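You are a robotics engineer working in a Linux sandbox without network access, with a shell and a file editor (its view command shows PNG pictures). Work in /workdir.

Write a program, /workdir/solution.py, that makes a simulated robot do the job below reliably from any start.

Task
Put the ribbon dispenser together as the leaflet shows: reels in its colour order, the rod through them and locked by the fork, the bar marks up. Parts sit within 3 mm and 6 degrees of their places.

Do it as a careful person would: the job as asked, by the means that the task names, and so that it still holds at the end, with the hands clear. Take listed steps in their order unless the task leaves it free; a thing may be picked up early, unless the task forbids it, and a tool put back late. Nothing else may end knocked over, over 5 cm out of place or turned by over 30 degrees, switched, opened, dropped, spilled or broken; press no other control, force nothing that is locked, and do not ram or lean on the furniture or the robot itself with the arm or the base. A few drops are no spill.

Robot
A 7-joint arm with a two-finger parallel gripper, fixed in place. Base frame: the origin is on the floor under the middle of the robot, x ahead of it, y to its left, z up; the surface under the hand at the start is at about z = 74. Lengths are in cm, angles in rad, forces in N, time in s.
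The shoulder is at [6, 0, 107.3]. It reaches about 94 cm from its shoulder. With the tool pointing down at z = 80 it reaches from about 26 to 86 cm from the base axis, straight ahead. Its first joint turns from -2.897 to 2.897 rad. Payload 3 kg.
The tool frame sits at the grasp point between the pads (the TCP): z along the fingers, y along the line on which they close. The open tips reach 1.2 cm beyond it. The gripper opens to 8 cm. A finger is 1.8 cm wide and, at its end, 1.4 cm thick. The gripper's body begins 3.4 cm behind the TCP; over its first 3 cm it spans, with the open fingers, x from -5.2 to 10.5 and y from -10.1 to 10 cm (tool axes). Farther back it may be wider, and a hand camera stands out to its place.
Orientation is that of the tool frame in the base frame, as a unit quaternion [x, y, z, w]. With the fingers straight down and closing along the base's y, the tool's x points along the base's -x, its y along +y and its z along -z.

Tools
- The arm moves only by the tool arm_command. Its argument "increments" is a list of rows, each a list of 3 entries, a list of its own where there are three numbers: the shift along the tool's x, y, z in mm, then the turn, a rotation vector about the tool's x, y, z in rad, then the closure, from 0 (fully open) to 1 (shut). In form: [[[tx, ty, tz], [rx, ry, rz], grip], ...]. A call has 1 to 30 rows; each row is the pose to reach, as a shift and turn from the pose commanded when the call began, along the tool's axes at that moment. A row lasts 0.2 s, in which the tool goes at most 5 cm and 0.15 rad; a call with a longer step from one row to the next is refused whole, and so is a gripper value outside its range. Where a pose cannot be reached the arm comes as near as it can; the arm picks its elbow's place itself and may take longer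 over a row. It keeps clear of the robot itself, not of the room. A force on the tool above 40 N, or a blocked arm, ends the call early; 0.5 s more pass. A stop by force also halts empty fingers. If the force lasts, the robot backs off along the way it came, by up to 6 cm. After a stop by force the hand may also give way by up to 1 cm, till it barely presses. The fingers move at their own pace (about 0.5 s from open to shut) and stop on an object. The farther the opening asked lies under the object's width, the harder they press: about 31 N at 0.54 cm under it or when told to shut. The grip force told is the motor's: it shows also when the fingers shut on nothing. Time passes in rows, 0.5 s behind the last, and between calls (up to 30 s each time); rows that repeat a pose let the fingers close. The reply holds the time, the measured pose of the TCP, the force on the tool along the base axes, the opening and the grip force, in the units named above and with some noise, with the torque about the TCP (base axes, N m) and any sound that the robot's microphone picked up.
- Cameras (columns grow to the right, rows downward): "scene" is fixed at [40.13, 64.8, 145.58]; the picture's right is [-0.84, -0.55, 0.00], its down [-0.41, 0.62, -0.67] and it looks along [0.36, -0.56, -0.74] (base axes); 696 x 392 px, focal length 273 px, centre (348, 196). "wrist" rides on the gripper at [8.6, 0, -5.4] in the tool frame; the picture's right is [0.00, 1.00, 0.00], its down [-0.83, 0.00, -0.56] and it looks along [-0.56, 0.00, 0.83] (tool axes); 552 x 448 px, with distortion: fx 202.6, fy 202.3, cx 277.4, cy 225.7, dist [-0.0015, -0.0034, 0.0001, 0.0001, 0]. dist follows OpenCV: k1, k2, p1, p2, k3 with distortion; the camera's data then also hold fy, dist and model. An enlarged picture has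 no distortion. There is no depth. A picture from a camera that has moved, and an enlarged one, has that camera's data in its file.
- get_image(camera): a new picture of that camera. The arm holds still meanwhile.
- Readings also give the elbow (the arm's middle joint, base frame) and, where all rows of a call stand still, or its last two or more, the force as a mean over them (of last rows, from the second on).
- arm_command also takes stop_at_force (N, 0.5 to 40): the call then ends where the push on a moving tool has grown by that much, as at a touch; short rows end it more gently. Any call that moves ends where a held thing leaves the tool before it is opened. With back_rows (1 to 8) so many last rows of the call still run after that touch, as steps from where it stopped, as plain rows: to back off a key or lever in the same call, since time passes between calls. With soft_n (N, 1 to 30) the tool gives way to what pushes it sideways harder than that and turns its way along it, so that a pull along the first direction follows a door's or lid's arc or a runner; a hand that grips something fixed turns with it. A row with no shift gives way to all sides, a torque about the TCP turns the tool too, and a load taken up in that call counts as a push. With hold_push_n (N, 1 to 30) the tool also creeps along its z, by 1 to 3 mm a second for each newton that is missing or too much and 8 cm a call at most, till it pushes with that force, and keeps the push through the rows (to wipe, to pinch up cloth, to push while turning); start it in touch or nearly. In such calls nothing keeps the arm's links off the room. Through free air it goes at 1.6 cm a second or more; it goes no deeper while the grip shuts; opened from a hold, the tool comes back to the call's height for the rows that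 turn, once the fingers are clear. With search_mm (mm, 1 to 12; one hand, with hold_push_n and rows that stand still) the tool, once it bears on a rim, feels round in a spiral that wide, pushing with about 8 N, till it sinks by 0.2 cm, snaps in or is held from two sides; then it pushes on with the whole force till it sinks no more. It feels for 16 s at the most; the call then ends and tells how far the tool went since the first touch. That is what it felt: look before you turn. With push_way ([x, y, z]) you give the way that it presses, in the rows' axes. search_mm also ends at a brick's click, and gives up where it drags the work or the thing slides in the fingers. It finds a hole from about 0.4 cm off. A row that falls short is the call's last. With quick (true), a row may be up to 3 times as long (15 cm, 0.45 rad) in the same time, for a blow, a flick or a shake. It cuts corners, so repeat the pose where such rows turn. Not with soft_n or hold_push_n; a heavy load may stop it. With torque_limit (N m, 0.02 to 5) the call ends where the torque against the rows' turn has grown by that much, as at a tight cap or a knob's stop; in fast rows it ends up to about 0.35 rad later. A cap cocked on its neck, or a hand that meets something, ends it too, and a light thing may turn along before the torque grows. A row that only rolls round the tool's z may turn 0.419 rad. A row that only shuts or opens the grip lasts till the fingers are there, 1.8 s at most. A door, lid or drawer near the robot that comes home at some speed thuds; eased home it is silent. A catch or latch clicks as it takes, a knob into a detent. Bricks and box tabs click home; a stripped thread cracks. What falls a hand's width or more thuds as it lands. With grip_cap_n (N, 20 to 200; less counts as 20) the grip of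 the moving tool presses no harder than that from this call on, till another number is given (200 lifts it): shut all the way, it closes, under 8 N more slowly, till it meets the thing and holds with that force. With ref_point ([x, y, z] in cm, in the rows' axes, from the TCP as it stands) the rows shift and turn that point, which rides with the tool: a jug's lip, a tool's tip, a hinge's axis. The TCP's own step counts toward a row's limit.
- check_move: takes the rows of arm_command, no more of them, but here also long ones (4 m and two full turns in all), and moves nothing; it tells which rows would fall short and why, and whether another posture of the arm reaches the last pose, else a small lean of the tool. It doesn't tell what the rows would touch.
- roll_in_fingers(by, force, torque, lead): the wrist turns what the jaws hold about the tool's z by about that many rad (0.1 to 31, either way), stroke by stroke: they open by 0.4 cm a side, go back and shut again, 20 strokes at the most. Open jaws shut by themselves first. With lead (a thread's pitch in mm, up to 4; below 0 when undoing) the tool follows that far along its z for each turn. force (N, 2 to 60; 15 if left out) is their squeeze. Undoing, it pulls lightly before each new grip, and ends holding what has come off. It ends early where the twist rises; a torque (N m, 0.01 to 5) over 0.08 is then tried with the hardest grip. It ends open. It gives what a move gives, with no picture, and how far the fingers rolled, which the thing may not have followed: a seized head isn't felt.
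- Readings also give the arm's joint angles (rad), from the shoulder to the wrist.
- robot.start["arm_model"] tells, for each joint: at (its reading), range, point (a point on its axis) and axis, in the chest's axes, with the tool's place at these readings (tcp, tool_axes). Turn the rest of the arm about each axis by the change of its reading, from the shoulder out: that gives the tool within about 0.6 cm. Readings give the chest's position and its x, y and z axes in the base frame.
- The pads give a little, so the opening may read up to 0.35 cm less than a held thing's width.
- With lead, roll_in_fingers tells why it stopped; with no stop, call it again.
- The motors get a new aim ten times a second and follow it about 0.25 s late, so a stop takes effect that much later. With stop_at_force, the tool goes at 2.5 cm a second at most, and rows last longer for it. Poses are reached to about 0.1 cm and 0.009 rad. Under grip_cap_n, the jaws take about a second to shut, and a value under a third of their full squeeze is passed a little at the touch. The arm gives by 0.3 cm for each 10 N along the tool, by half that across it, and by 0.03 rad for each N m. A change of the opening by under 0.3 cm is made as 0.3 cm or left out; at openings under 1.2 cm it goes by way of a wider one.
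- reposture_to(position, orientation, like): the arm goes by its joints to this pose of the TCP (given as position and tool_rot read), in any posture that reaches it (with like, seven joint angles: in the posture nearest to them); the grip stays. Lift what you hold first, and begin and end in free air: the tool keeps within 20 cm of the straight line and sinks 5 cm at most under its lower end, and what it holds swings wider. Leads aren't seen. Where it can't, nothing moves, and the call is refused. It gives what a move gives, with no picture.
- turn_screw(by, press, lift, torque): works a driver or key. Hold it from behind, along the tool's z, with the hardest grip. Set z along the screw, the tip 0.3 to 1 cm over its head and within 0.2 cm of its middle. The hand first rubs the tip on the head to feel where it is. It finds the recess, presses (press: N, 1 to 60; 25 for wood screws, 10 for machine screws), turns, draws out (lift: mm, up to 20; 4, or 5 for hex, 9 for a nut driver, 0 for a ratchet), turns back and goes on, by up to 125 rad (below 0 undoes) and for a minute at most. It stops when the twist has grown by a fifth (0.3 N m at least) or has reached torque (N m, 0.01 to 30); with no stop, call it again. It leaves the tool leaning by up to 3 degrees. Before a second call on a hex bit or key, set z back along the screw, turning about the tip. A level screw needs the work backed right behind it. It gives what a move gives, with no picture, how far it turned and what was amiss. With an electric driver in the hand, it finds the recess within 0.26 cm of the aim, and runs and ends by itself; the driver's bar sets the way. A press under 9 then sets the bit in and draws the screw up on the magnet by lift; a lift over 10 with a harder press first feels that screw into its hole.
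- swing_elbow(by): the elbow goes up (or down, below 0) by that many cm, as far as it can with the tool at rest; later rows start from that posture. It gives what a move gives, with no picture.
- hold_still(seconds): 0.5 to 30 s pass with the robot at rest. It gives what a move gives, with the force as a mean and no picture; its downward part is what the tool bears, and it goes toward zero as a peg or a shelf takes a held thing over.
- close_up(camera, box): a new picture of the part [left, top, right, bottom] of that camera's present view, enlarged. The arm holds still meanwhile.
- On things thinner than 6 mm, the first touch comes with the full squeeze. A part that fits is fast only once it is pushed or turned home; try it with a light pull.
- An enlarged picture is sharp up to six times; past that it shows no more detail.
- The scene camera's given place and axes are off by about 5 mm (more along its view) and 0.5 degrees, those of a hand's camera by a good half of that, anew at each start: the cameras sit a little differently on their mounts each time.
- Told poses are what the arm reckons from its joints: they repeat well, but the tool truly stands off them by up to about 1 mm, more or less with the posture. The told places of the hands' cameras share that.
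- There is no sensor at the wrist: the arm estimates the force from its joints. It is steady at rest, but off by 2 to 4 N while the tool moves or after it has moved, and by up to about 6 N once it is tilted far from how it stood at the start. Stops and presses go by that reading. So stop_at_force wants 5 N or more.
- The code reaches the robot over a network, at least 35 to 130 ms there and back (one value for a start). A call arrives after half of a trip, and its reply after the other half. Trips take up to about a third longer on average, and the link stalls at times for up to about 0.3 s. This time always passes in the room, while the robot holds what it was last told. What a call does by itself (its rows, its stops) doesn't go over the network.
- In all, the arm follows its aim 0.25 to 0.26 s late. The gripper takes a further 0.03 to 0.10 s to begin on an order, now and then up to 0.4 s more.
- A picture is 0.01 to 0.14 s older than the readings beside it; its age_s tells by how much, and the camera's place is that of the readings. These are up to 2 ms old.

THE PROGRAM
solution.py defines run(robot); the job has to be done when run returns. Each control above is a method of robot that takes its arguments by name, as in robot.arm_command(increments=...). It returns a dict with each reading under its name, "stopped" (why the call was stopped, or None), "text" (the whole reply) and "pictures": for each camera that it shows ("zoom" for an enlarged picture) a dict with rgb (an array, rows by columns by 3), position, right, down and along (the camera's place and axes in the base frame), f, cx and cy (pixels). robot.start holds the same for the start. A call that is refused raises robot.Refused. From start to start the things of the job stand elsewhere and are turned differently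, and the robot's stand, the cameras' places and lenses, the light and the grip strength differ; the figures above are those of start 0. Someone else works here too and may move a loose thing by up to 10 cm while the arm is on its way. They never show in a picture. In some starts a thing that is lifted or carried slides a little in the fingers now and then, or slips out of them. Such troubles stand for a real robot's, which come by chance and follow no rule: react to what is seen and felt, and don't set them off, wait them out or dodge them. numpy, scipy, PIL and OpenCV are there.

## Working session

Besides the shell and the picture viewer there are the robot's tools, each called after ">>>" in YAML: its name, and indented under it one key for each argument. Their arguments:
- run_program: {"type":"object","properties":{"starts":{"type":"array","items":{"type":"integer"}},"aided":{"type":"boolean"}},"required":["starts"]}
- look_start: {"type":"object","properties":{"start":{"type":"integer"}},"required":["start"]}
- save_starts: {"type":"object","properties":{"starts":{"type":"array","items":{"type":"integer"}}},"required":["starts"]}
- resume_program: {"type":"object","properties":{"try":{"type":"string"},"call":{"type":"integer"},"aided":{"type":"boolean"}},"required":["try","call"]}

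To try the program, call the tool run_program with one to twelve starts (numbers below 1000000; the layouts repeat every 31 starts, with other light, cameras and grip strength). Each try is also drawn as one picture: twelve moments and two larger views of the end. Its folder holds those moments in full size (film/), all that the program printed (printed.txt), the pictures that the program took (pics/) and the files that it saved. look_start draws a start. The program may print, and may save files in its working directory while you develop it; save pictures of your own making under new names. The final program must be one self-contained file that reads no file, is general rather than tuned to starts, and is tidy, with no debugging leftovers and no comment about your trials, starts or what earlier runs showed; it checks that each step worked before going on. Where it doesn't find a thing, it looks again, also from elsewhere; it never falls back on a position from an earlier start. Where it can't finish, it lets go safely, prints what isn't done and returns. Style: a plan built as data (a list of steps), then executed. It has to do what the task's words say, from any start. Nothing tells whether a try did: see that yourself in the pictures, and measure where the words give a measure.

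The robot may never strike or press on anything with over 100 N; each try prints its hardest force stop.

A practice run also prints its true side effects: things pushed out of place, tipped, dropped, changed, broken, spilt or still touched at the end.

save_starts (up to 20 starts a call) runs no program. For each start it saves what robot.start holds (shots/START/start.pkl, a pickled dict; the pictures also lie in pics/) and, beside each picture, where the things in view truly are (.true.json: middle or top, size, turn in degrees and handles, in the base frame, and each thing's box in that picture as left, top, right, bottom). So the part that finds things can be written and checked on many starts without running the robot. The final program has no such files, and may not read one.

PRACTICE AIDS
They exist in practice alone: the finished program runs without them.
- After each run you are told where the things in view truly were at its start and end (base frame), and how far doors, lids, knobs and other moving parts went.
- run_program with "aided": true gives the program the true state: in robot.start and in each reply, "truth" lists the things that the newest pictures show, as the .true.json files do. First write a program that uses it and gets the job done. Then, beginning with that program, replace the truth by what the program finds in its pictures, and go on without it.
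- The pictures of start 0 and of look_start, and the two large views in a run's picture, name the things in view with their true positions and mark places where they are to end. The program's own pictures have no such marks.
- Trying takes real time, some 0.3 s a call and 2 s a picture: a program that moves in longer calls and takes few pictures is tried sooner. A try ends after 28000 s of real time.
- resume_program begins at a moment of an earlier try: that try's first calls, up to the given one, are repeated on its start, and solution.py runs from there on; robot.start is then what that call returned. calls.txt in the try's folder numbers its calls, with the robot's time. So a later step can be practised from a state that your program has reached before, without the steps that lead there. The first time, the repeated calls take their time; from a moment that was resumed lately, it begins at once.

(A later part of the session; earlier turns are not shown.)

View /tmp/a.png

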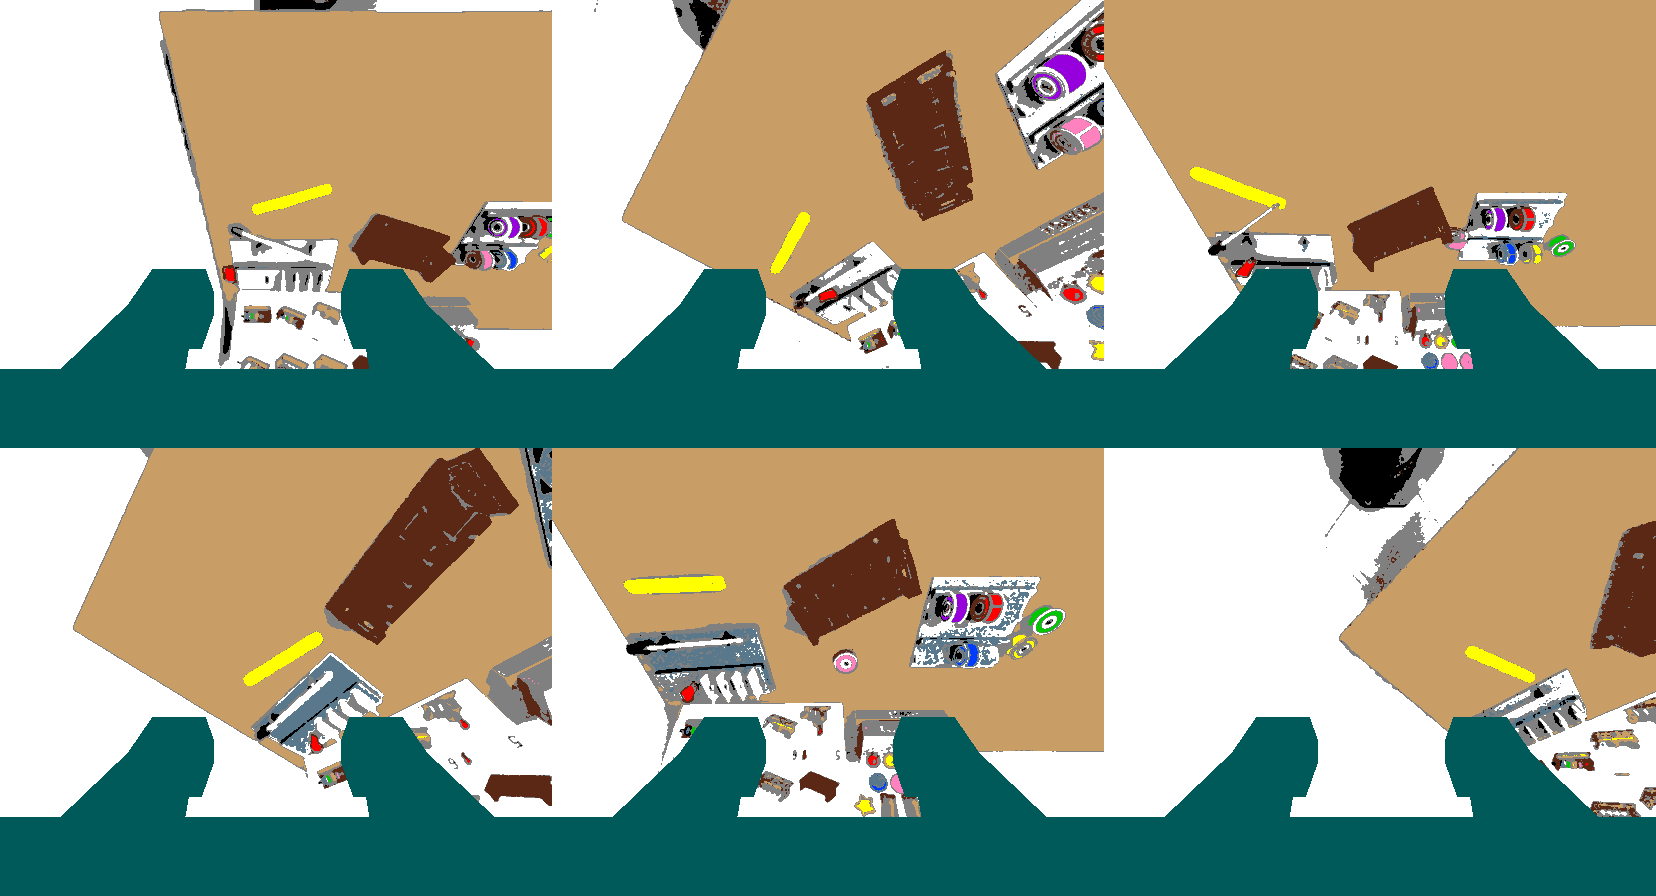

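```bash
cd /workdir && ls && wc -l src/* && cat src/10_geom.py src/20_shapes.py
```

```text
build.py
cal0.py
collect.py
dev.py
dv.py
lib0.py
m1.py
m2.py
m3.py
mont.py
pics
prog.py
runs
shots
solution.py
src
start0
summ.py
   90 src/10_geom.py
  260 src/20_shapes.py
   37 src/25_kinds.py
   58 src/30_world.py
  228 src/40_arm.py
  176 src/50_view.py
  245 src/60_fit.py
   60 src/70_look.py
 1154 total
"""Puts the ribbon dispenser together as its leaflet shows.

Lengths are in cm and angles in degrees (joint angles in rad). A pose is a 4 x 4 matrix in the
base frame. Every thing has a model of convex solids, which serves both to find it in the
pictures and to keep the hand clear of it.
"""
import itertools
from dataclasses import dataclass, field
from functools import cached_property

import cv2
import numpy as np
from scipy import ndimage
from scipy.spatial import ConvexHull
from scipy.spatial.transform import Rotation


class Trouble(Exception):
    """Something went otherwise than planned; the step may be tried again."""


# ------------------------------------------------------------------------------------ poses

def shift(x=0.0, y=0.0, z=0.0):
    pose = np.eye(4)
    pose[:3, 3] = x, y, z
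    return pose


def turn(axis, degrees):
    pose = np.eye(4)
    pose[:3, :3] = Rotation.from_euler(axis, degrees, degrees=True).as_matrix()
    return pose


def make_pose(position, rotation):
    pose = shift(*position)
    pose[:3, :3] = rotation
    return pose


def inverse(pose):
    return make_pose(-pose[:3, :3].T @ pose[:3, 3], pose[:3, :3].T)


def moved(pose, points):
    return np.asarray(points, float) @ pose[:3, :3].T + pose[:3, 3]


def raised(pose, height):
    return shift(z=height) @ pose


def nudged(pose, step, pivot=None):
    """The pose shifted by step[:3] and turned by the rotation vector step[3:] about a point."""
    pivot = pose[:3, 3] if pivot is None else pivot
    spin = Rotation.from_rotvec(step[3:]).as_matrix()
    return make_pose(pivot + step[:3] + spin @ (pose[:3, 3] - pivot), spin @ pose[:3, :3])


def step_between(start, end):
    spin = Rotation.from_matrix(end[:3, :3] @ start[:3, :3].T).as_rotvec()
    return np.r_[end[:3, 3] - start[:3, 3], spin]


def apart(first, second):
    """The distance and the angle between two poses."""
    step = step_between(first, second)
    return np.linalg.norm(step[:3]), np.degrees(np.linalg.norm(step[3:]))


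def between(start, end, count):
    """So many poses on the straight way, the end included."""
    step = step_between(start, end)
    return [nudged(start, step * (k + 1) / count) for k in range(count)]


def unit(vectors):
    return vectors / np.maximum(np.linalg.norm(vectors, axis=-1, keepdims=True), 1e-9)


def heading(vector):
    return np.degrees(np.arctan2(vector[1], vector[0]))


def tool_down(position, yaw, tilt=0.0):
    """The tool pointing down; its camera looks along yaw, and a tilt lowers the camera."""
    return shift(*position) @ turn("z", yaw) @ turn("y", 180 - tilt)


# ----------------------------------------------------------------------------------- shapes

class Solid:
    """The convex hull of some corners, in one colour."""

    def __init__(self, corners, colour=None, crisp=True):
        self.corners, self.colour, self.crisp = np.asarray(corners, float), colour, crisp
        self.hull = ConvexHull(self.corners)
        _, first = np.unique(np.round(self.hull.equations, 4) + 0.0, axis=0, return_index=True)
        self.planes = self.hull.equations[first]

    def edges(self):
        """Each edge as its two ends and the normals of the two faces that meet there."""
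        normals = self.hull.equations[:, :3]
        for face, neighbours in enumerate(self.hull.neighbors):
            for corner, other in enumerate(neighbours):
                if other > face and normals[face] @ normals[other] < 0.9995:
                    ends = self.corners[np.delete(self.hull.simplices[face], corner)]
                    yield ends[0], ends[1], normals[face], normals[other]

    def scatter(self, spacing):
        """Points spread over the faces, with their normals."""
        triangles = self.corners[self.hull.simplices]
        sides = triangles[:, 1:] - triangles[:, :1]
        areas = np.linalg.norm(np.cross(sides[:, 0], sides[:, 1]), axis=1) / 2
        count = np.arange(int(areas.sum() / spacing ** 2) + 1)
        faces = np.searchsorted(np.cumsum(areas) / areas.sum(), (count + 0.5) / len(count))
        mix = np.outer(count, (0.7548777, 0.5698403)) % 1
        mix = np.where(mix.sum(1, keepdims=True) > 1, 1 - mix, mix)
        points = triangles[faces, 0] + np.einsum("nk,nkd->nd", mix, sides[faces])
        return points, self.hull.equations[faces, :3]


def span(half_or_range):
    return (-half_or_range, half_or_range) if np.isscalar(half_or_range) else half_or_range


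def box(x, y, z, colour=None, crisp=True):
    """Each extent is a half width or a range."""
    return Solid(list(itertools.product(span(x), span(y), span(z))), colour, crisp)


def prism(axis, extent, outline, colour=None):
    return Solid([np.insert(point, axis, end) for point in np.array(outline, float)
                  for end in span(extent)], colour)


def ring(axis, centre, radius, sides=24):
    angles = (np.arange(sides) + 0.5) * 2 * np.pi / sides
    radius = radius * 2 / (1 + np.cos(np.pi / sides))
    return np.insert(radius * np.c_[np.cos(angles), np.sin(angles)], axis, 0.0, axis=1) + centre


def lathe(axis, profile, colour, centre=(0, 0, 0), sides=24):
    """A round solid; the profile lists (place along the axis, radius)."""
    return Solid(np.vstack([ring(axis, centre + np.eye(3)[axis] * along, radius, sides)
                            for along, radius in profile]), colour)


def rectangle(x, y, z):
    (left, right), (near, far) = span(x), span(y)
    return np.array([(left, near, z), (right, near, z), (right, far, z), (left, far, z)], float)


def stations(start, end, spacing):
    count = max(1, round(np.linalg.norm(end - start) / spacing))
    return start + np.outer((np.arange(count) + 0.5) / count, end - start)


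class Shape:
    """Solids, plus marks: outlines drawn on a face, each given with that face's normal."""

    def __init__(self, solids, marks=(), grain=0.3, paint=None):
        self.solids, self.marks, self.grain, self.paint = solids, marks, grain, paint
        self.planes = np.vstack([solid.planes for solid in solids])
        self.firsts = np.cumsum([0] + [len(solid.planes) for solid in solids[:-1]])
        self.corners = np.vstack([solid.corners for solid in solids])
        self.low, self.high = self.corners.min(0), self.corners.max(0)
        self.centre = (self.low + self.high) / 2
        self.radius = np.linalg.norm(self.corners - self.centre, axis=1).max()

    def gap(self, points, radii=0.0):
        """A lower bound of the distance to each point or ball, below zero inside."""
        gaps = np.maximum(self.low - points, points - self.high).max(1)
        near = gaps - radii < 1.5
        if near.any():
            heights = self.planes[:, :3] @ points[near].T + self.planes[:, 3:]
            gaps[near] = np.maximum.reduceat(heights, self.firsts).min(0).clip(gaps[near])
        return gaps - radii

    def hides(self, points, eye, slack=0.03):
        """Which points are hidden from the eye by this shape."""
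        hidden = np.zeros(len(points), bool)
        rays = eye - points
        nearest = np.clip(np.sum((self.centre - points) * rays, 1) / np.sum(rays ** 2, 1), 0, 1)
        near = np.linalg.norm(points + nearest[:, None] * rays - self.centre, axis=1) < self.radius
        heights = self.planes[:, :3] @ points[near].T + self.planes[:, 3:] + slack
        slopes = self.planes[:, :3] @ rays[near].T
        crossing = -heights / np.where(np.abs(slopes) < 1e-9, 1e-9, slopes)
        enter = np.maximum.reduceat(np.where(slopes <= -1e-9, crossing, 0), self.firsts)
        leave = np.minimum.reduceat(np.where(slopes > -1e-9, crossing, 1), self.firsts)
        hidden[near] = (enter.clip(0) < leave.clip(None, 1)).any(0)
        return hidden

    @cached_property
    def outline(self):
        """Points on the edges, each with its tangent, two face normals and a weight."""
        edges = [(*edge, 1.0 if solid.crisp else 0.2)
                 for solid in self.solids for edge in solid.edges()]
        for loop, normal in self.marks:
            edges += [(start, end, normal, normal, 1.0)
                      for start, end in zip(loop, np.roll(loop, -1, 0))][len(loop) == 2:]
        rows = []
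        for start, end, first, second, weight in edges:
            points = stations(start, end, self.grain)
            weight *= min(1.0, np.linalg.norm(end - start) / self.grain)
            rows += [np.r_[point, unit(end - start), first, second, weight] for point in points]
        rows = np.array(rows)
        rows = rows[self.gap(rows[:, :3] + 0.04 * unit(rows[:, 6:9] + rows[:, 9:12])) > -0.005]
        return rows[:, :3], rows[:, 3:6], rows[:, 6:9], rows[:, 9:12], rows[:, 12]

    @cached_property
    def skin(self):
        """Points on the open faces, with their normals, colours and the area of each."""
        spacing = np.sqrt(sum(solid.hull.area for solid in self.solids) / 700)
        patches = [solid.scatter(spacing) for solid in self.solids]
        points, normals = (np.vstack(part) for part in zip(*patches))
        colours = np.repeat([COLOURS.index(solid.colour) for solid in self.solids],
                            [len(patch[0]) for patch in patches])
        if self.paint:
            colours = self.paint(points, colours)
        bare = self.gap(points + 0.03 * normals) > 0
        return points[bare], normals[bare], colours[bare], spacing ** 2

    @cached_property
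    def probes(self):
        """Points that stand for the shape when it is checked against others."""
        points = np.vstack([self.corners, self.outline[0], self.skin[0]])
        cells = np.round(points / min(0.5 + self.radius / 40, 1.0))
        return points[np.unique(cells, axis=0, return_index=True)[1]]


X, Y, Z = np.eye(3)
RIBBONS = ("red", "pink", "yellow", "green", "blue", "purple")
COLOURS = ("wood", "walnut", "slate", "pale", "black") + RIBBONS

# The dispenser's origin lies under the middle of its trough. Its x runs from the thick wall
# (fork) to the thin wall (knob), and the pegs are on its -y side.
AXIS_HEIGHT, WALL_TOP, PLATE_TOP = 4.04, 6.4, 1.4
THIN_WALL, THICK_WALL, FORK_SLOT = (8.25, 9.25), (-10.3, -8.25), (-9.6, -9.05)
REEL_PLACES, DIVIDER_PLACES = (-6.6, -3.3, 0.0, 3.3, 6.6), (-4.95, -1.65, 1.65, 4.95)
PEG_X, PEG_Y = 7.0, -5.6


def dispenser_shape():
    solids = [box((-10.9, 9.5), (-6.8, 4.6), (0, PLATE_TOP), "walnut", crisp=False)]
    solids += [box(wall, 4, (PLATE_TOP, WALL_TOP), "walnut") for wall in (THIN_WALL, THICK_WALL)]
    for side in (-1, 1):
        solids.append(box(8.25, (3.45 * side, 4 * side), (PLATE_TOP, 3.2), "walnut"))
        solids.append(lathe(2, [(PLATE_TOP, 0.27), (2.1, 0.27), (2.45, 0.12)], "yellow",
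                            (PEG_X * side, PEG_Y, 0), 12))
        cradle = np.array([(0.72, PLATE_TOP), (2.35, 2.5), (2.9, 2.5), (2.9, PLATE_TOP)])
        for x in REEL_PLACES:
            left, right = x - 1.4, x + 1.4
            rib = [(left, PLATE_TOP), (left, 2.8), (left + 0.2, 3.1), (right - 0.2, 3.1),
                   (right, 2.8), (right, PLATE_TOP)]
            solids.append(prism(0, (left, right), cradle * (side, 1), "walnut"))
            solids.append(prism(1, (2.9 * side, 3.45 * side), rib, "walnut"))
    holes = [(THIN_WALL[1], 0.75, X), (THIN_WALL[0], 0.53, -X),
             (THICK_WALL[1], 0.85, X), (THICK_WALL[0], 0.53, -X)]
    marks = [(ring(0, (x, 0, AXIS_HEIGHT), radius, 16), way) for x, radius, way in holes]
    return Shape(solids, marks + [(rectangle(FORK_SLOT, 1.25, WALL_TOP), Z)], 0.4)


def reel_shape(colour):
    def paint(points, colours):
        radius = np.hypot(points[:, 1], points[:, 2])
        face = np.abs(points[:, 0]) > 1.09
        colours = np.where(face & (radius > 1.15) & (radius < 2.25), COLOURS.index(colour), colours)
        return np.where(face & (radius < 0.75), -1, colours)

    solids = [lathe(0, [(-0.96, 2.5), (0.96, 2.5)], colour)]
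    solids += [lathe(0, [(0.96 * side, 2.6), (1.1 * side, 2.6)], "pale") for side in (-1, 1)]
    marks = [(ring(0, 1.1 * side * X, radius), side * X)
             for side in (-1, 1) for radius in (0.75, 1.15, 2.25)]
    return Shape(solids, marks, 0.35, paint)


def divider_shape():
    marks = [(ring(0, (0.2 * side, 0, 0.6), 0.75, 16), side * X) for side in (-1, 1)]
    return Shape([box(0.2, 3.35, 2.0, "pale")], marks, 0.2)


def rod_shape():
    profiles = [[(-11.65, 0.08), (-10.8, 0.44), (-10.5, 0.44), (-10.3, 0.22)],
                [(-10.3, 0.22), (-9.55, 0.22)], [(-9.55, 0.44), (8.9, 0.44)]]
    knob = lathe(0, [(8.9, 1.2), (11.7, 1.2)], "black")
    return Shape([lathe(0, profile, "pale", sides=16) for profile in profiles] + [knob], grain=0.25)


def fork_shape():
    prong = np.array([(1.2, -1.05), (1.2, -2.35), (1.0, -2.6), (0.65, -2.6), (0.3, -2.1),
                      (0.3, -1.05)])
    solids = [box(0.65, 1.2, (0.8, 2.6), "red"), box(0.21, 1.2, (-1.05, 0.8), "red")]
    return Shape(solids + [prism(0, 0.21, prong * (side, 1), "red") for side in (-1, 1)], grain=0.1)


def bar_shape():
    marks = [(ring(2, (PEG_X * side, 0, 0.7), 0.35, 12), Z) for side in (-1, 1)]
    return Shape([box(8.5, 0.9, 0.7, "yellow")], marks, 0.25)


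def board_shape():
    solids = [box(13.5, 8.5, (0, 0.6), "slate"), box(13.5, (0.3, 8.1), (0.6, 2.05), "slate")]
    rest = np.array([(0, 0.6), (0, 2.2), (1.3, 3.1), (1.7, 2.6), (1.7, 0.6)])
    solids += [prism(0, (x - 0.4, x + 0.4), rest * (side, 1) - (6.5, 0), "slate")
               for x in (-7, 7) for side in (-1, 1)]
    return Shape(solids, [(rectangle((4.18, 4.82), (2.9, 5.5), 2.05), Z)], 0.6)


def tray_shape():
    ridge = np.array([(0.78, 0.6), (2.35, 1.7), (2.9, 1.2), (2.9, 0.6)])
    solids = [prism(0, 8.7, ridge * (side, 1) + (y, 0), "slate")
              for y in (-4.8, 4.8) for side in (-1, 1)]
    return Shape([box(9.5, 9.5, (0, 0.6), "slate")] + solids, grain=0.6)


def finger_solids(opening):
    pad, shank = rectangle(0.9, (0, 1.5), 1.2), rectangle(1.05, (0, 2.65), -3.4)
    parts = [np.vstack([pad, rectangle(0.9, (0, 1.65), -0.6)]),
             np.vstack([rectangle(0.9, (0.6, 1.65), -0.6), shank])]
    return [Solid((part + Y * opening / 2) * (1, side, 1)) for part in parts for side in (-1, 1)]


def palm_solids():
    """The gripper's body, the box on one side of it, and the camera on its stalk."""
    body = np.vstack([rectangle(1.3, 10.1, -3.4), rectangle(2, 10.1, -4.2), rectangle(3, 10.1, -15)])
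    return [Solid(body), box((-5.2, -2), 1.65, (-8.1, -4.5)),
            prism(1, 1.4, [(9.5, -4.9), (11, -7), (9, -8.3), (7.4, -6.2)]),
            prism(1, 0.6, [(2, -9), (2, -10.3), (8.5, -7.9), (8, -6.8)])]


def surface_points(solids, spacing):
    points = [solid.corners for solid in solids] + [solid.scatter(spacing)[0] for solid in solids]
    points += [stations(*edge[:2], spacing) for solid in solids for edge in solid.edges()]
    return np.vstack(points)


FINGER_POINTS = surface_points(finger_solids(0.0)[1::2], 0.55)
PALM_POINTS = np.vstack([surface_points(palm_solids()[:1], 1.8),
                         surface_points(palm_solids()[1:], 1.0)])


def hand_probes(opening):
    """Small balls that cover the hand, in the tool frame: their centres and radii."""
    finger = FINGER_POINTS + Y * opening / 2
    radii = np.r_[np.zeros(2 * len(finger)), np.full(len(PALM_POINTS), 0.2)]
    return np.vstack([finger, finger * (1, -1, 1), PALM_POINTS]), radii
```

```bash
cd /workdir && cat src/25_kinds.py src/30_world.py src/40_arm.py
```

```text
# ------------------------------------------------------------------------------------ kinds

@dataclass
class Kind:
    """What is known beforehand of one kind of thing."""
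    shape: Shape
    tell: str                     # the colour that gives it away
    rests: tuple = (np.eye(4),)   # the ways it can lie on a flat top
    twins: tuple = ()             # turns after which it looks much the same
    anchor: np.ndarray = None     # where that colour is, if not all over
    level: bool = False           # it always stands flat on the table
    symmetries: tuple = (np.eye(4),)
    pinches: tuple = ()

    def __post_init__(self):
        self.anchor = self.shape.centre if self.anchor is None else self.anchor
        self.rests = [raised(rest, -moved(rest, self.shape.corners)[:, 2].min())
                      for rest in self.rests]


def about(point, rotation):
    return shift(*point) @ rotation @ shift(*-np.array(point))


SAME = np.eye(4)
DISPENSER = Kind(dispenser_shape(), "walnut", twins=(about((-0.7, -1.1, 0), turn("z", 180)),),
                 level=True)
BOARD = Kind(board_shape(), "slate", twins=(turn("z", 180),), level=True)
TRAY = Kind(tray_shape(), "slate", twins=(turn("z", 90),), level=True)
DIVIDER = Kind(divider_shape(), "pale", rests=(SAME, turn("y", 90)), twins=(turn("y", 180),))
REELS = {colour: Kind(reel_shape(colour), colour, rests=(SAME, turn("y", 90))) for colour in RIBBONS}
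ROD = Kind(rod_shape(), "black", rests=(SAME,), anchor=10.3 * X)
FORK = Kind(fork_shape(), "red", rests=(SAME, turn("y", 180), turn("y", 90), turn("x", 90)),
            twins=(turn("x", 180),))
BAR = Kind(bar_shape(), "yellow", rests=(SAME, turn("x", 90)), twins=(turn("x", 180),))


# ------------------------------------------------------------------------------------ world

@dataclass(eq=False)
class Thing:
    name: str
    shape: Shape
    pose: np.ndarray = None      # None while it is not known
    berth: float = 0.0           # the room it is given beyond its shape
    kind: "Kind" = None
    seated: np.ndarray = None    # its pose in the dispenser's frame, once it is put there

    @property
    def centre(self):
        return moved(self.pose, self.shape.centre)

    def gap(self, points, radii=0.0):
        return self.shape.gap(moved(inverse(self.pose), points), radii + self.berth)


class World:
    """What is known of the table and the things on it."""

    def __init__(self):
        self.things = {}
        self.table_top = 74.0
        self.hub = None      # a place over the table with room on all sides
        self.held = None
        self.grip = None     # the held thing's pose in the tool frame

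    def __getitem__(self, name):
        return self.things[name]

    def add(self, thing):
        self.things[thing.name] = thing
        return thing

    def placed(self, skip=()):
        return [thing for thing in self.things.values()
                if thing.pose is not None and thing is not self.held and thing not in skip]

    def gap(self, points, radii=0.0, skip=()):
        """The least room that these points or balls have, up to 3 cm."""
        low, high = points.min(0), points.max(0)
        room = 3.0
        for thing in self.placed(skip):
            distance = np.linalg.norm(thing.centre - thing.centre.clip(low, high))
            if distance - thing.shape.radius - thing.berth - np.max(radii) < room:
                room = min(room, thing.gap(points, radii).min())
        return room

    def hand_gap(self, tool, opening, skip=()):
        points, radii = hand_probes(opening)
        return self.gap(moved(tool, points), radii, skip)

    def thing_gap(self, thing, pose, skip=()):
        return self.gap(moved(pose, thing.shape.probes), skip=(thing, *skip))


# -------------------------------------------------------------------------------------- arm

class Chain:
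    """The arm's kinematics, from the model that the robot tells."""

    def __init__(self, start):
        model = start["arm_model"]
        chest = make_pose(start["chest position"], np.array(start["chest axes"]).T)
        self.told = np.array(model["at"])
        self.low, self.high = np.array(model["range"]).T + [[0.06], [-0.06]]
        self.low[3] = max(self.low[3], 0.6)
        self.points = moved(chest, model["point"])
        self.axes = unit(np.array(model["axis"]) @ chest[:3, :3].T)
        self.crosses = np.array([np.cross(np.eye(3), axis) for axis in self.axes])
        rotation = Rotation.from_matrix(chest[:3, :3] @ np.array(model["tool_axes"]).T)
        self.tool = make_pose(moved(chest, model["tcp"]), rotation.as_matrix())

    def links(self, joints):
        """The points and axes of the joints, and the tool's pose."""
        angles = (joints - self.told)[:, None, None]
        spins = (np.eye(3) + np.sin(angles) * self.crosses
                 + (1 - np.cos(angles)) * (self.crosses @ self.crosses))
        rotation, offset, points, axes = np.eye(3), np.zeros(3), [], []
        for point, axis, spin in zip(self.points, self.axes, spins):
            points.append(rotation @ point + offset)
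            axes.append(rotation @ axis)
            rotation = rotation @ spin
            offset = points[-1] - rotation @ point
        return np.array(points), np.array(axes), make_pose(offset, rotation) @ self.tool

    def solve(self, target, joints, free=np.ones(7)):
        """The joint angles near the given ones that reach a pose, or None."""
        for _ in range(25):
            points, axes, tool = self.links(joints)
            error = step_between(tool, target) * (1, 1, 1, 30, 30, 30)
            if np.abs(error).max() < 0.02:
                return joints
            slopes = np.c_[np.cross(axes, tool[:3, 3] - points), 30 * axes].T * free
            step = slopes.T @ np.linalg.solve(slopes @ slopes.T + np.eye(6), error)
            joints = np.clip(joints + step * min(1, 0.4 / np.abs(step).max()), self.low, self.high)
        return None

    def postures(self, target):
        """Postures that reach a pose, the plainest first."""
        way = target[:3, 3] - 20 * target[:3, 2] - self.points[0]
        fold = 2 * np.arccos(np.clip((np.linalg.norm(way) - 7) / 76, 0.3, 0.9))
        lean = np.arccos(unit(way)[2]) - 0.55 * fold
        awkward = []
        for swivel, flip in itertools.product((0.0, -0.5, 0.5), (1, -1)):
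            seed = np.array([np.radians(heading(way)) - swivel, lean, swivel, fold + 0.3, 0, 0, 0])
            seed = self._aim_wrist(seed, target, flip).clip(self.low, self.high)
            joints = self.solve(target, seed, np.arange(7) != 2)
            if joints is not None and self.strain(joints) < 0.8:
                yield joints
            elif joints is not None and self.strain(joints) < 2.2:
                awkward.append(joints)
        yield from sorted(awkward, key=self.strain)

    def _aim_wrist(self, joints, target, flip):
        def angle(start, end, axis):
            return np.arctan2(np.cross(start, end) @ axis, start @ end)

        axes, down = self.links(joints)[1], target[:3, 2]
        hinge = flip * unit(np.cross(axes[4], down))
        joints[4:6] = angle(axes[5], hinge, axes[4]), angle(axes[4], down, hinge)
        roll = angle(self.links(joints)[2][:3, 0], target[:3, 0], down)
        middle = (self.low[6] + self.high[6]) / 2
        joints[6] = (roll - middle + np.pi) % (2 * np.pi) - np.pi + middle
        return joints

    def strain(self, joints):
        """How awkward a posture is: near the joints' limits, or with the wrist twisted."""
        slack = np.minimum(joints - self.low, self.high - joints)
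        return 10 * np.sum((0.2 - slack).clip(0)) + 0.5 * abs(joints[4]) + abs(joints[2])

    def probes(self, joints):
        """Balls that cover the arm from the elbow to the gripper: their centres and radii."""
        points, axes, tool = self.links(joints)
        elbow, wrist, side, down = points[3], points[5], axes[5], tool[:3, 2]
        top = tool[:3, 3] - 20.7 * down
        bulge = wrist + 0.45 * (elbow - wrist) + 4 * side
        limbs = [(elbow - 5 * axes[3], elbow + 5 * axes[3], 7.0), (elbow, wrist, 6.2),
                 (bulge, wrist + 8 * side, 5.5), (wrist, top, 5.5),
                 (top + 6 * down, top - 4 * down, 4.8)]
        centres = [np.linspace(start, end, 7) for start, end, _ in limbs]
        return np.vstack(centres), np.repeat([radius for *_, radius in limbs], 7)


class Arm:
    """Moves the tool, and keeps track of its commanded pose."""

    def __init__(self, robot, world):
        self.robot, self.world, self.chain = robot, world, Chain(robot.start)
        self.closure = float(np.clip(1 - robot.start["grip_width"] / 8, 0, 1))
        self._note(robot.start)

    def _note(self, reply, aim=None):
        self.reply, self.opening = reply, reply["grip_width"]
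        self.joints = np.array(reply["joint angles"])
        rotation = Rotation.from_quat(reply["tool_rot"]).as_matrix()
        self.measured = make_pose(reply["position"], rotation)
        arrived = aim is not None and not reply["stopped"]
        self.pose = aim if arrived else self.measured
        return arrived

    def line(self, *poses, speed=20.0, **options):
        """Goes straight from pose to pose, easing in and out; False if it is stopped."""
        way, last = [], self.pose
        for pose in poses:
            distance, angle = apart(last, pose)
            count = int(1.57 * max(distance / (0.2 * speed), angle / 7.5)) + 1
            step = step_between(last, pose)
            way += [nudged(last, step * np.sin(np.pi / 2 * (k + 1) / count) ** 2)
                    for k in range(count)]
            last = pose
        return self.follow(way + [last], **options)

    def follow(self, way, **options):
        for first in range(0, len(way), 30):
            part, rows = way[first:first + 30], []
            for pose in part:
                step = step_between(np.eye(4), inverse(self.pose) @ pose)
                rows.append([(10 * step[:3]).tolist(), step[3:].tolist(), self.closure])
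            if not self._note(self.robot.arm_command(increments=rows, **options), part[-1]):
                return False
        return True

    def feel(self, goal, force=7.0, speed=1.5):
        """Goes slowly to a pose; False if it meets something on the way."""
        distance, angle = apart(self.pose, goal)
        count = int(max(distance / (0.2 * speed), angle / 4)) + 1
        return self.follow(between(self.pose, goal, count), stop_at_force=force)

    def open(self, width):
        """Sets the fingers' opening; 0 shuts them with their full squeeze."""
        self.closure = float(np.clip(1 - width / 8, 0, 1))
        self.follow([self.pose] * 3)

    def room(self, tool, joints):
        """The least room that the arm, the hand and its load have in this posture."""
        world = self.world
        rooms = [world.hand_gap(tool, self.opening), self.arm_room(joints)]
        if world.held:
            rooms.append(world.thing_gap(world.held, tool @ world.grip))
        return min(rooms)

    def arm_room(self, joints, skip=()):
        return self.world.gap(*self.chain.probes(joints), (self.world["column"], *skip))

    def posture(self, *poses, skip=()):
        """A posture at the first pose from which the arm can go on to the others, or None."""
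        for joints in self.chain.postures(poses[0]):
            way = self._track(joints, poses[0], poses[1:], 6.0)
            if way is not None and all(self.arm_room(angles, skip) > 0.3
                                       for _, angles in [(poses[0], joints)] + way):
                return joints
        return None

    def _track(self, joints, start, poses, spacing=2.0):
        """The poses and postures along straight lines, or None where the arm can't follow."""
        way = []
        for end in poses:
            distance, angle = apart(start, end)
            for pose in between(start, end, int(np.ceil((distance + angle / 4) / spacing - 0.01))):
                joints = self.chain.solve(pose, joints)
                if joints is None:
                    return None
                way.append((pose, joints))
            start = end
        return way

    def travel(self, goal, joints=None):
        """Takes the tool through free air to a pose, by a way that keeps clear of everything."""
        joints = self.posture(goal) if joints is None else joints
        if joints is None:
            raise Trouble("a pose is out of reach")
        need = min(1.5, self.room(self.pose, self.joints), self.room(goal, joints)) - 0.2
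        distance, angle = apart(self.pose, goal)
        way = self._track(self.joints, self.pose, [goal]) if distance < 25 and angle < 30 else None
        if way is not None and np.abs((way or [(goal, joints)])[-1][1] - joints).max() < 0.35 \
                and all(self.room(*point) > need for point in way):
            arrived = self.line(goal)
        else:
            arrived = self._swing(goal, joints, need)
        if not arrived:
            raise Trouble(f"the arm was stopped on its way: {self.reply['stopped']}")

    def _swing(self, goal, joints, need):
        """Rises and draws back as far as needed, swings by the joints, and comes down."""
        def detour(pose, lift, pull):
            inward = unit((self.world.hub - pose[:3, 3]) * (1, 1, 0))
            poses = [raised(pose, lift), shift(*(pull * inward)) @ raised(pose, lift)]
            return [each for each, length in zip(poses, (lift, pull)) if length > 0.1]

        top = max(self.pose[2, 3], goal[2, 3])
        choices = itertools.product((0, 3, 7, 12, 20), (0, 8, 18), (0, 8, 18))
        for lift, pull, push in sorted(choices, key=lambda c: 3 * c[0] + c[1] + c[2]):
            leaving = detour(self.pose, max(lift, min(top - self.pose[2, 3], 2 * lift)), pull)
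            coming = detour(goal, max(lift, min(top - goal[2, 3], 2 * lift)), push)
            out = self._track(self.joints, self.pose, leaving)
            back = self._track(joints, goal, coming)
            if out is None or back is None:
                continue
            start, end = (out or [(self.pose, self.joints)])[-1], (back or [(goal, joints)])[-1]
            count = int(np.abs((end[1] - start[1]) * (4, 4, 2, 4, 2, 2, 1)).max() / 0.15) + 2
            arc = [(self.chain.links(angles)[2], angles)
                   for angles in np.linspace(start[1], end[1], count)]
            way = arc[count // 2::-3] + arc[count // 2::3] + arc + out + back
            if all(self.room(*point) > need for point in way):
                return ((not leaving or self.line(*leaving)) and self._reposture(*end)
                        and (not coming or self.line(*coming[-2::-1], goal)))
        raise Trouble("there is no clear way to a pose")

    def _reposture(self, goal, joints):
        count = int(np.abs(joints - self.joints)[:6].max() / 1.0) + 1
        for angles in np.linspace(self.joints, joints, count + 1)[1:]:
            pose = goal if np.allclose(angles, joints) else self.chain.links(angles)[2]
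            try:
                reply = self.robot.reposture_to(
                    position=pose[:3, 3].tolist(), like=angles.tolist(),
                    orientation=Rotation.from_matrix(pose[:3, :3]).as_quat().tolist())
            except self.robot.Refused as refusal:
                raise Trouble(f"a move was refused: {refusal}") from refusal
            if not self._note(reply, pose):
                return False
        return True
```

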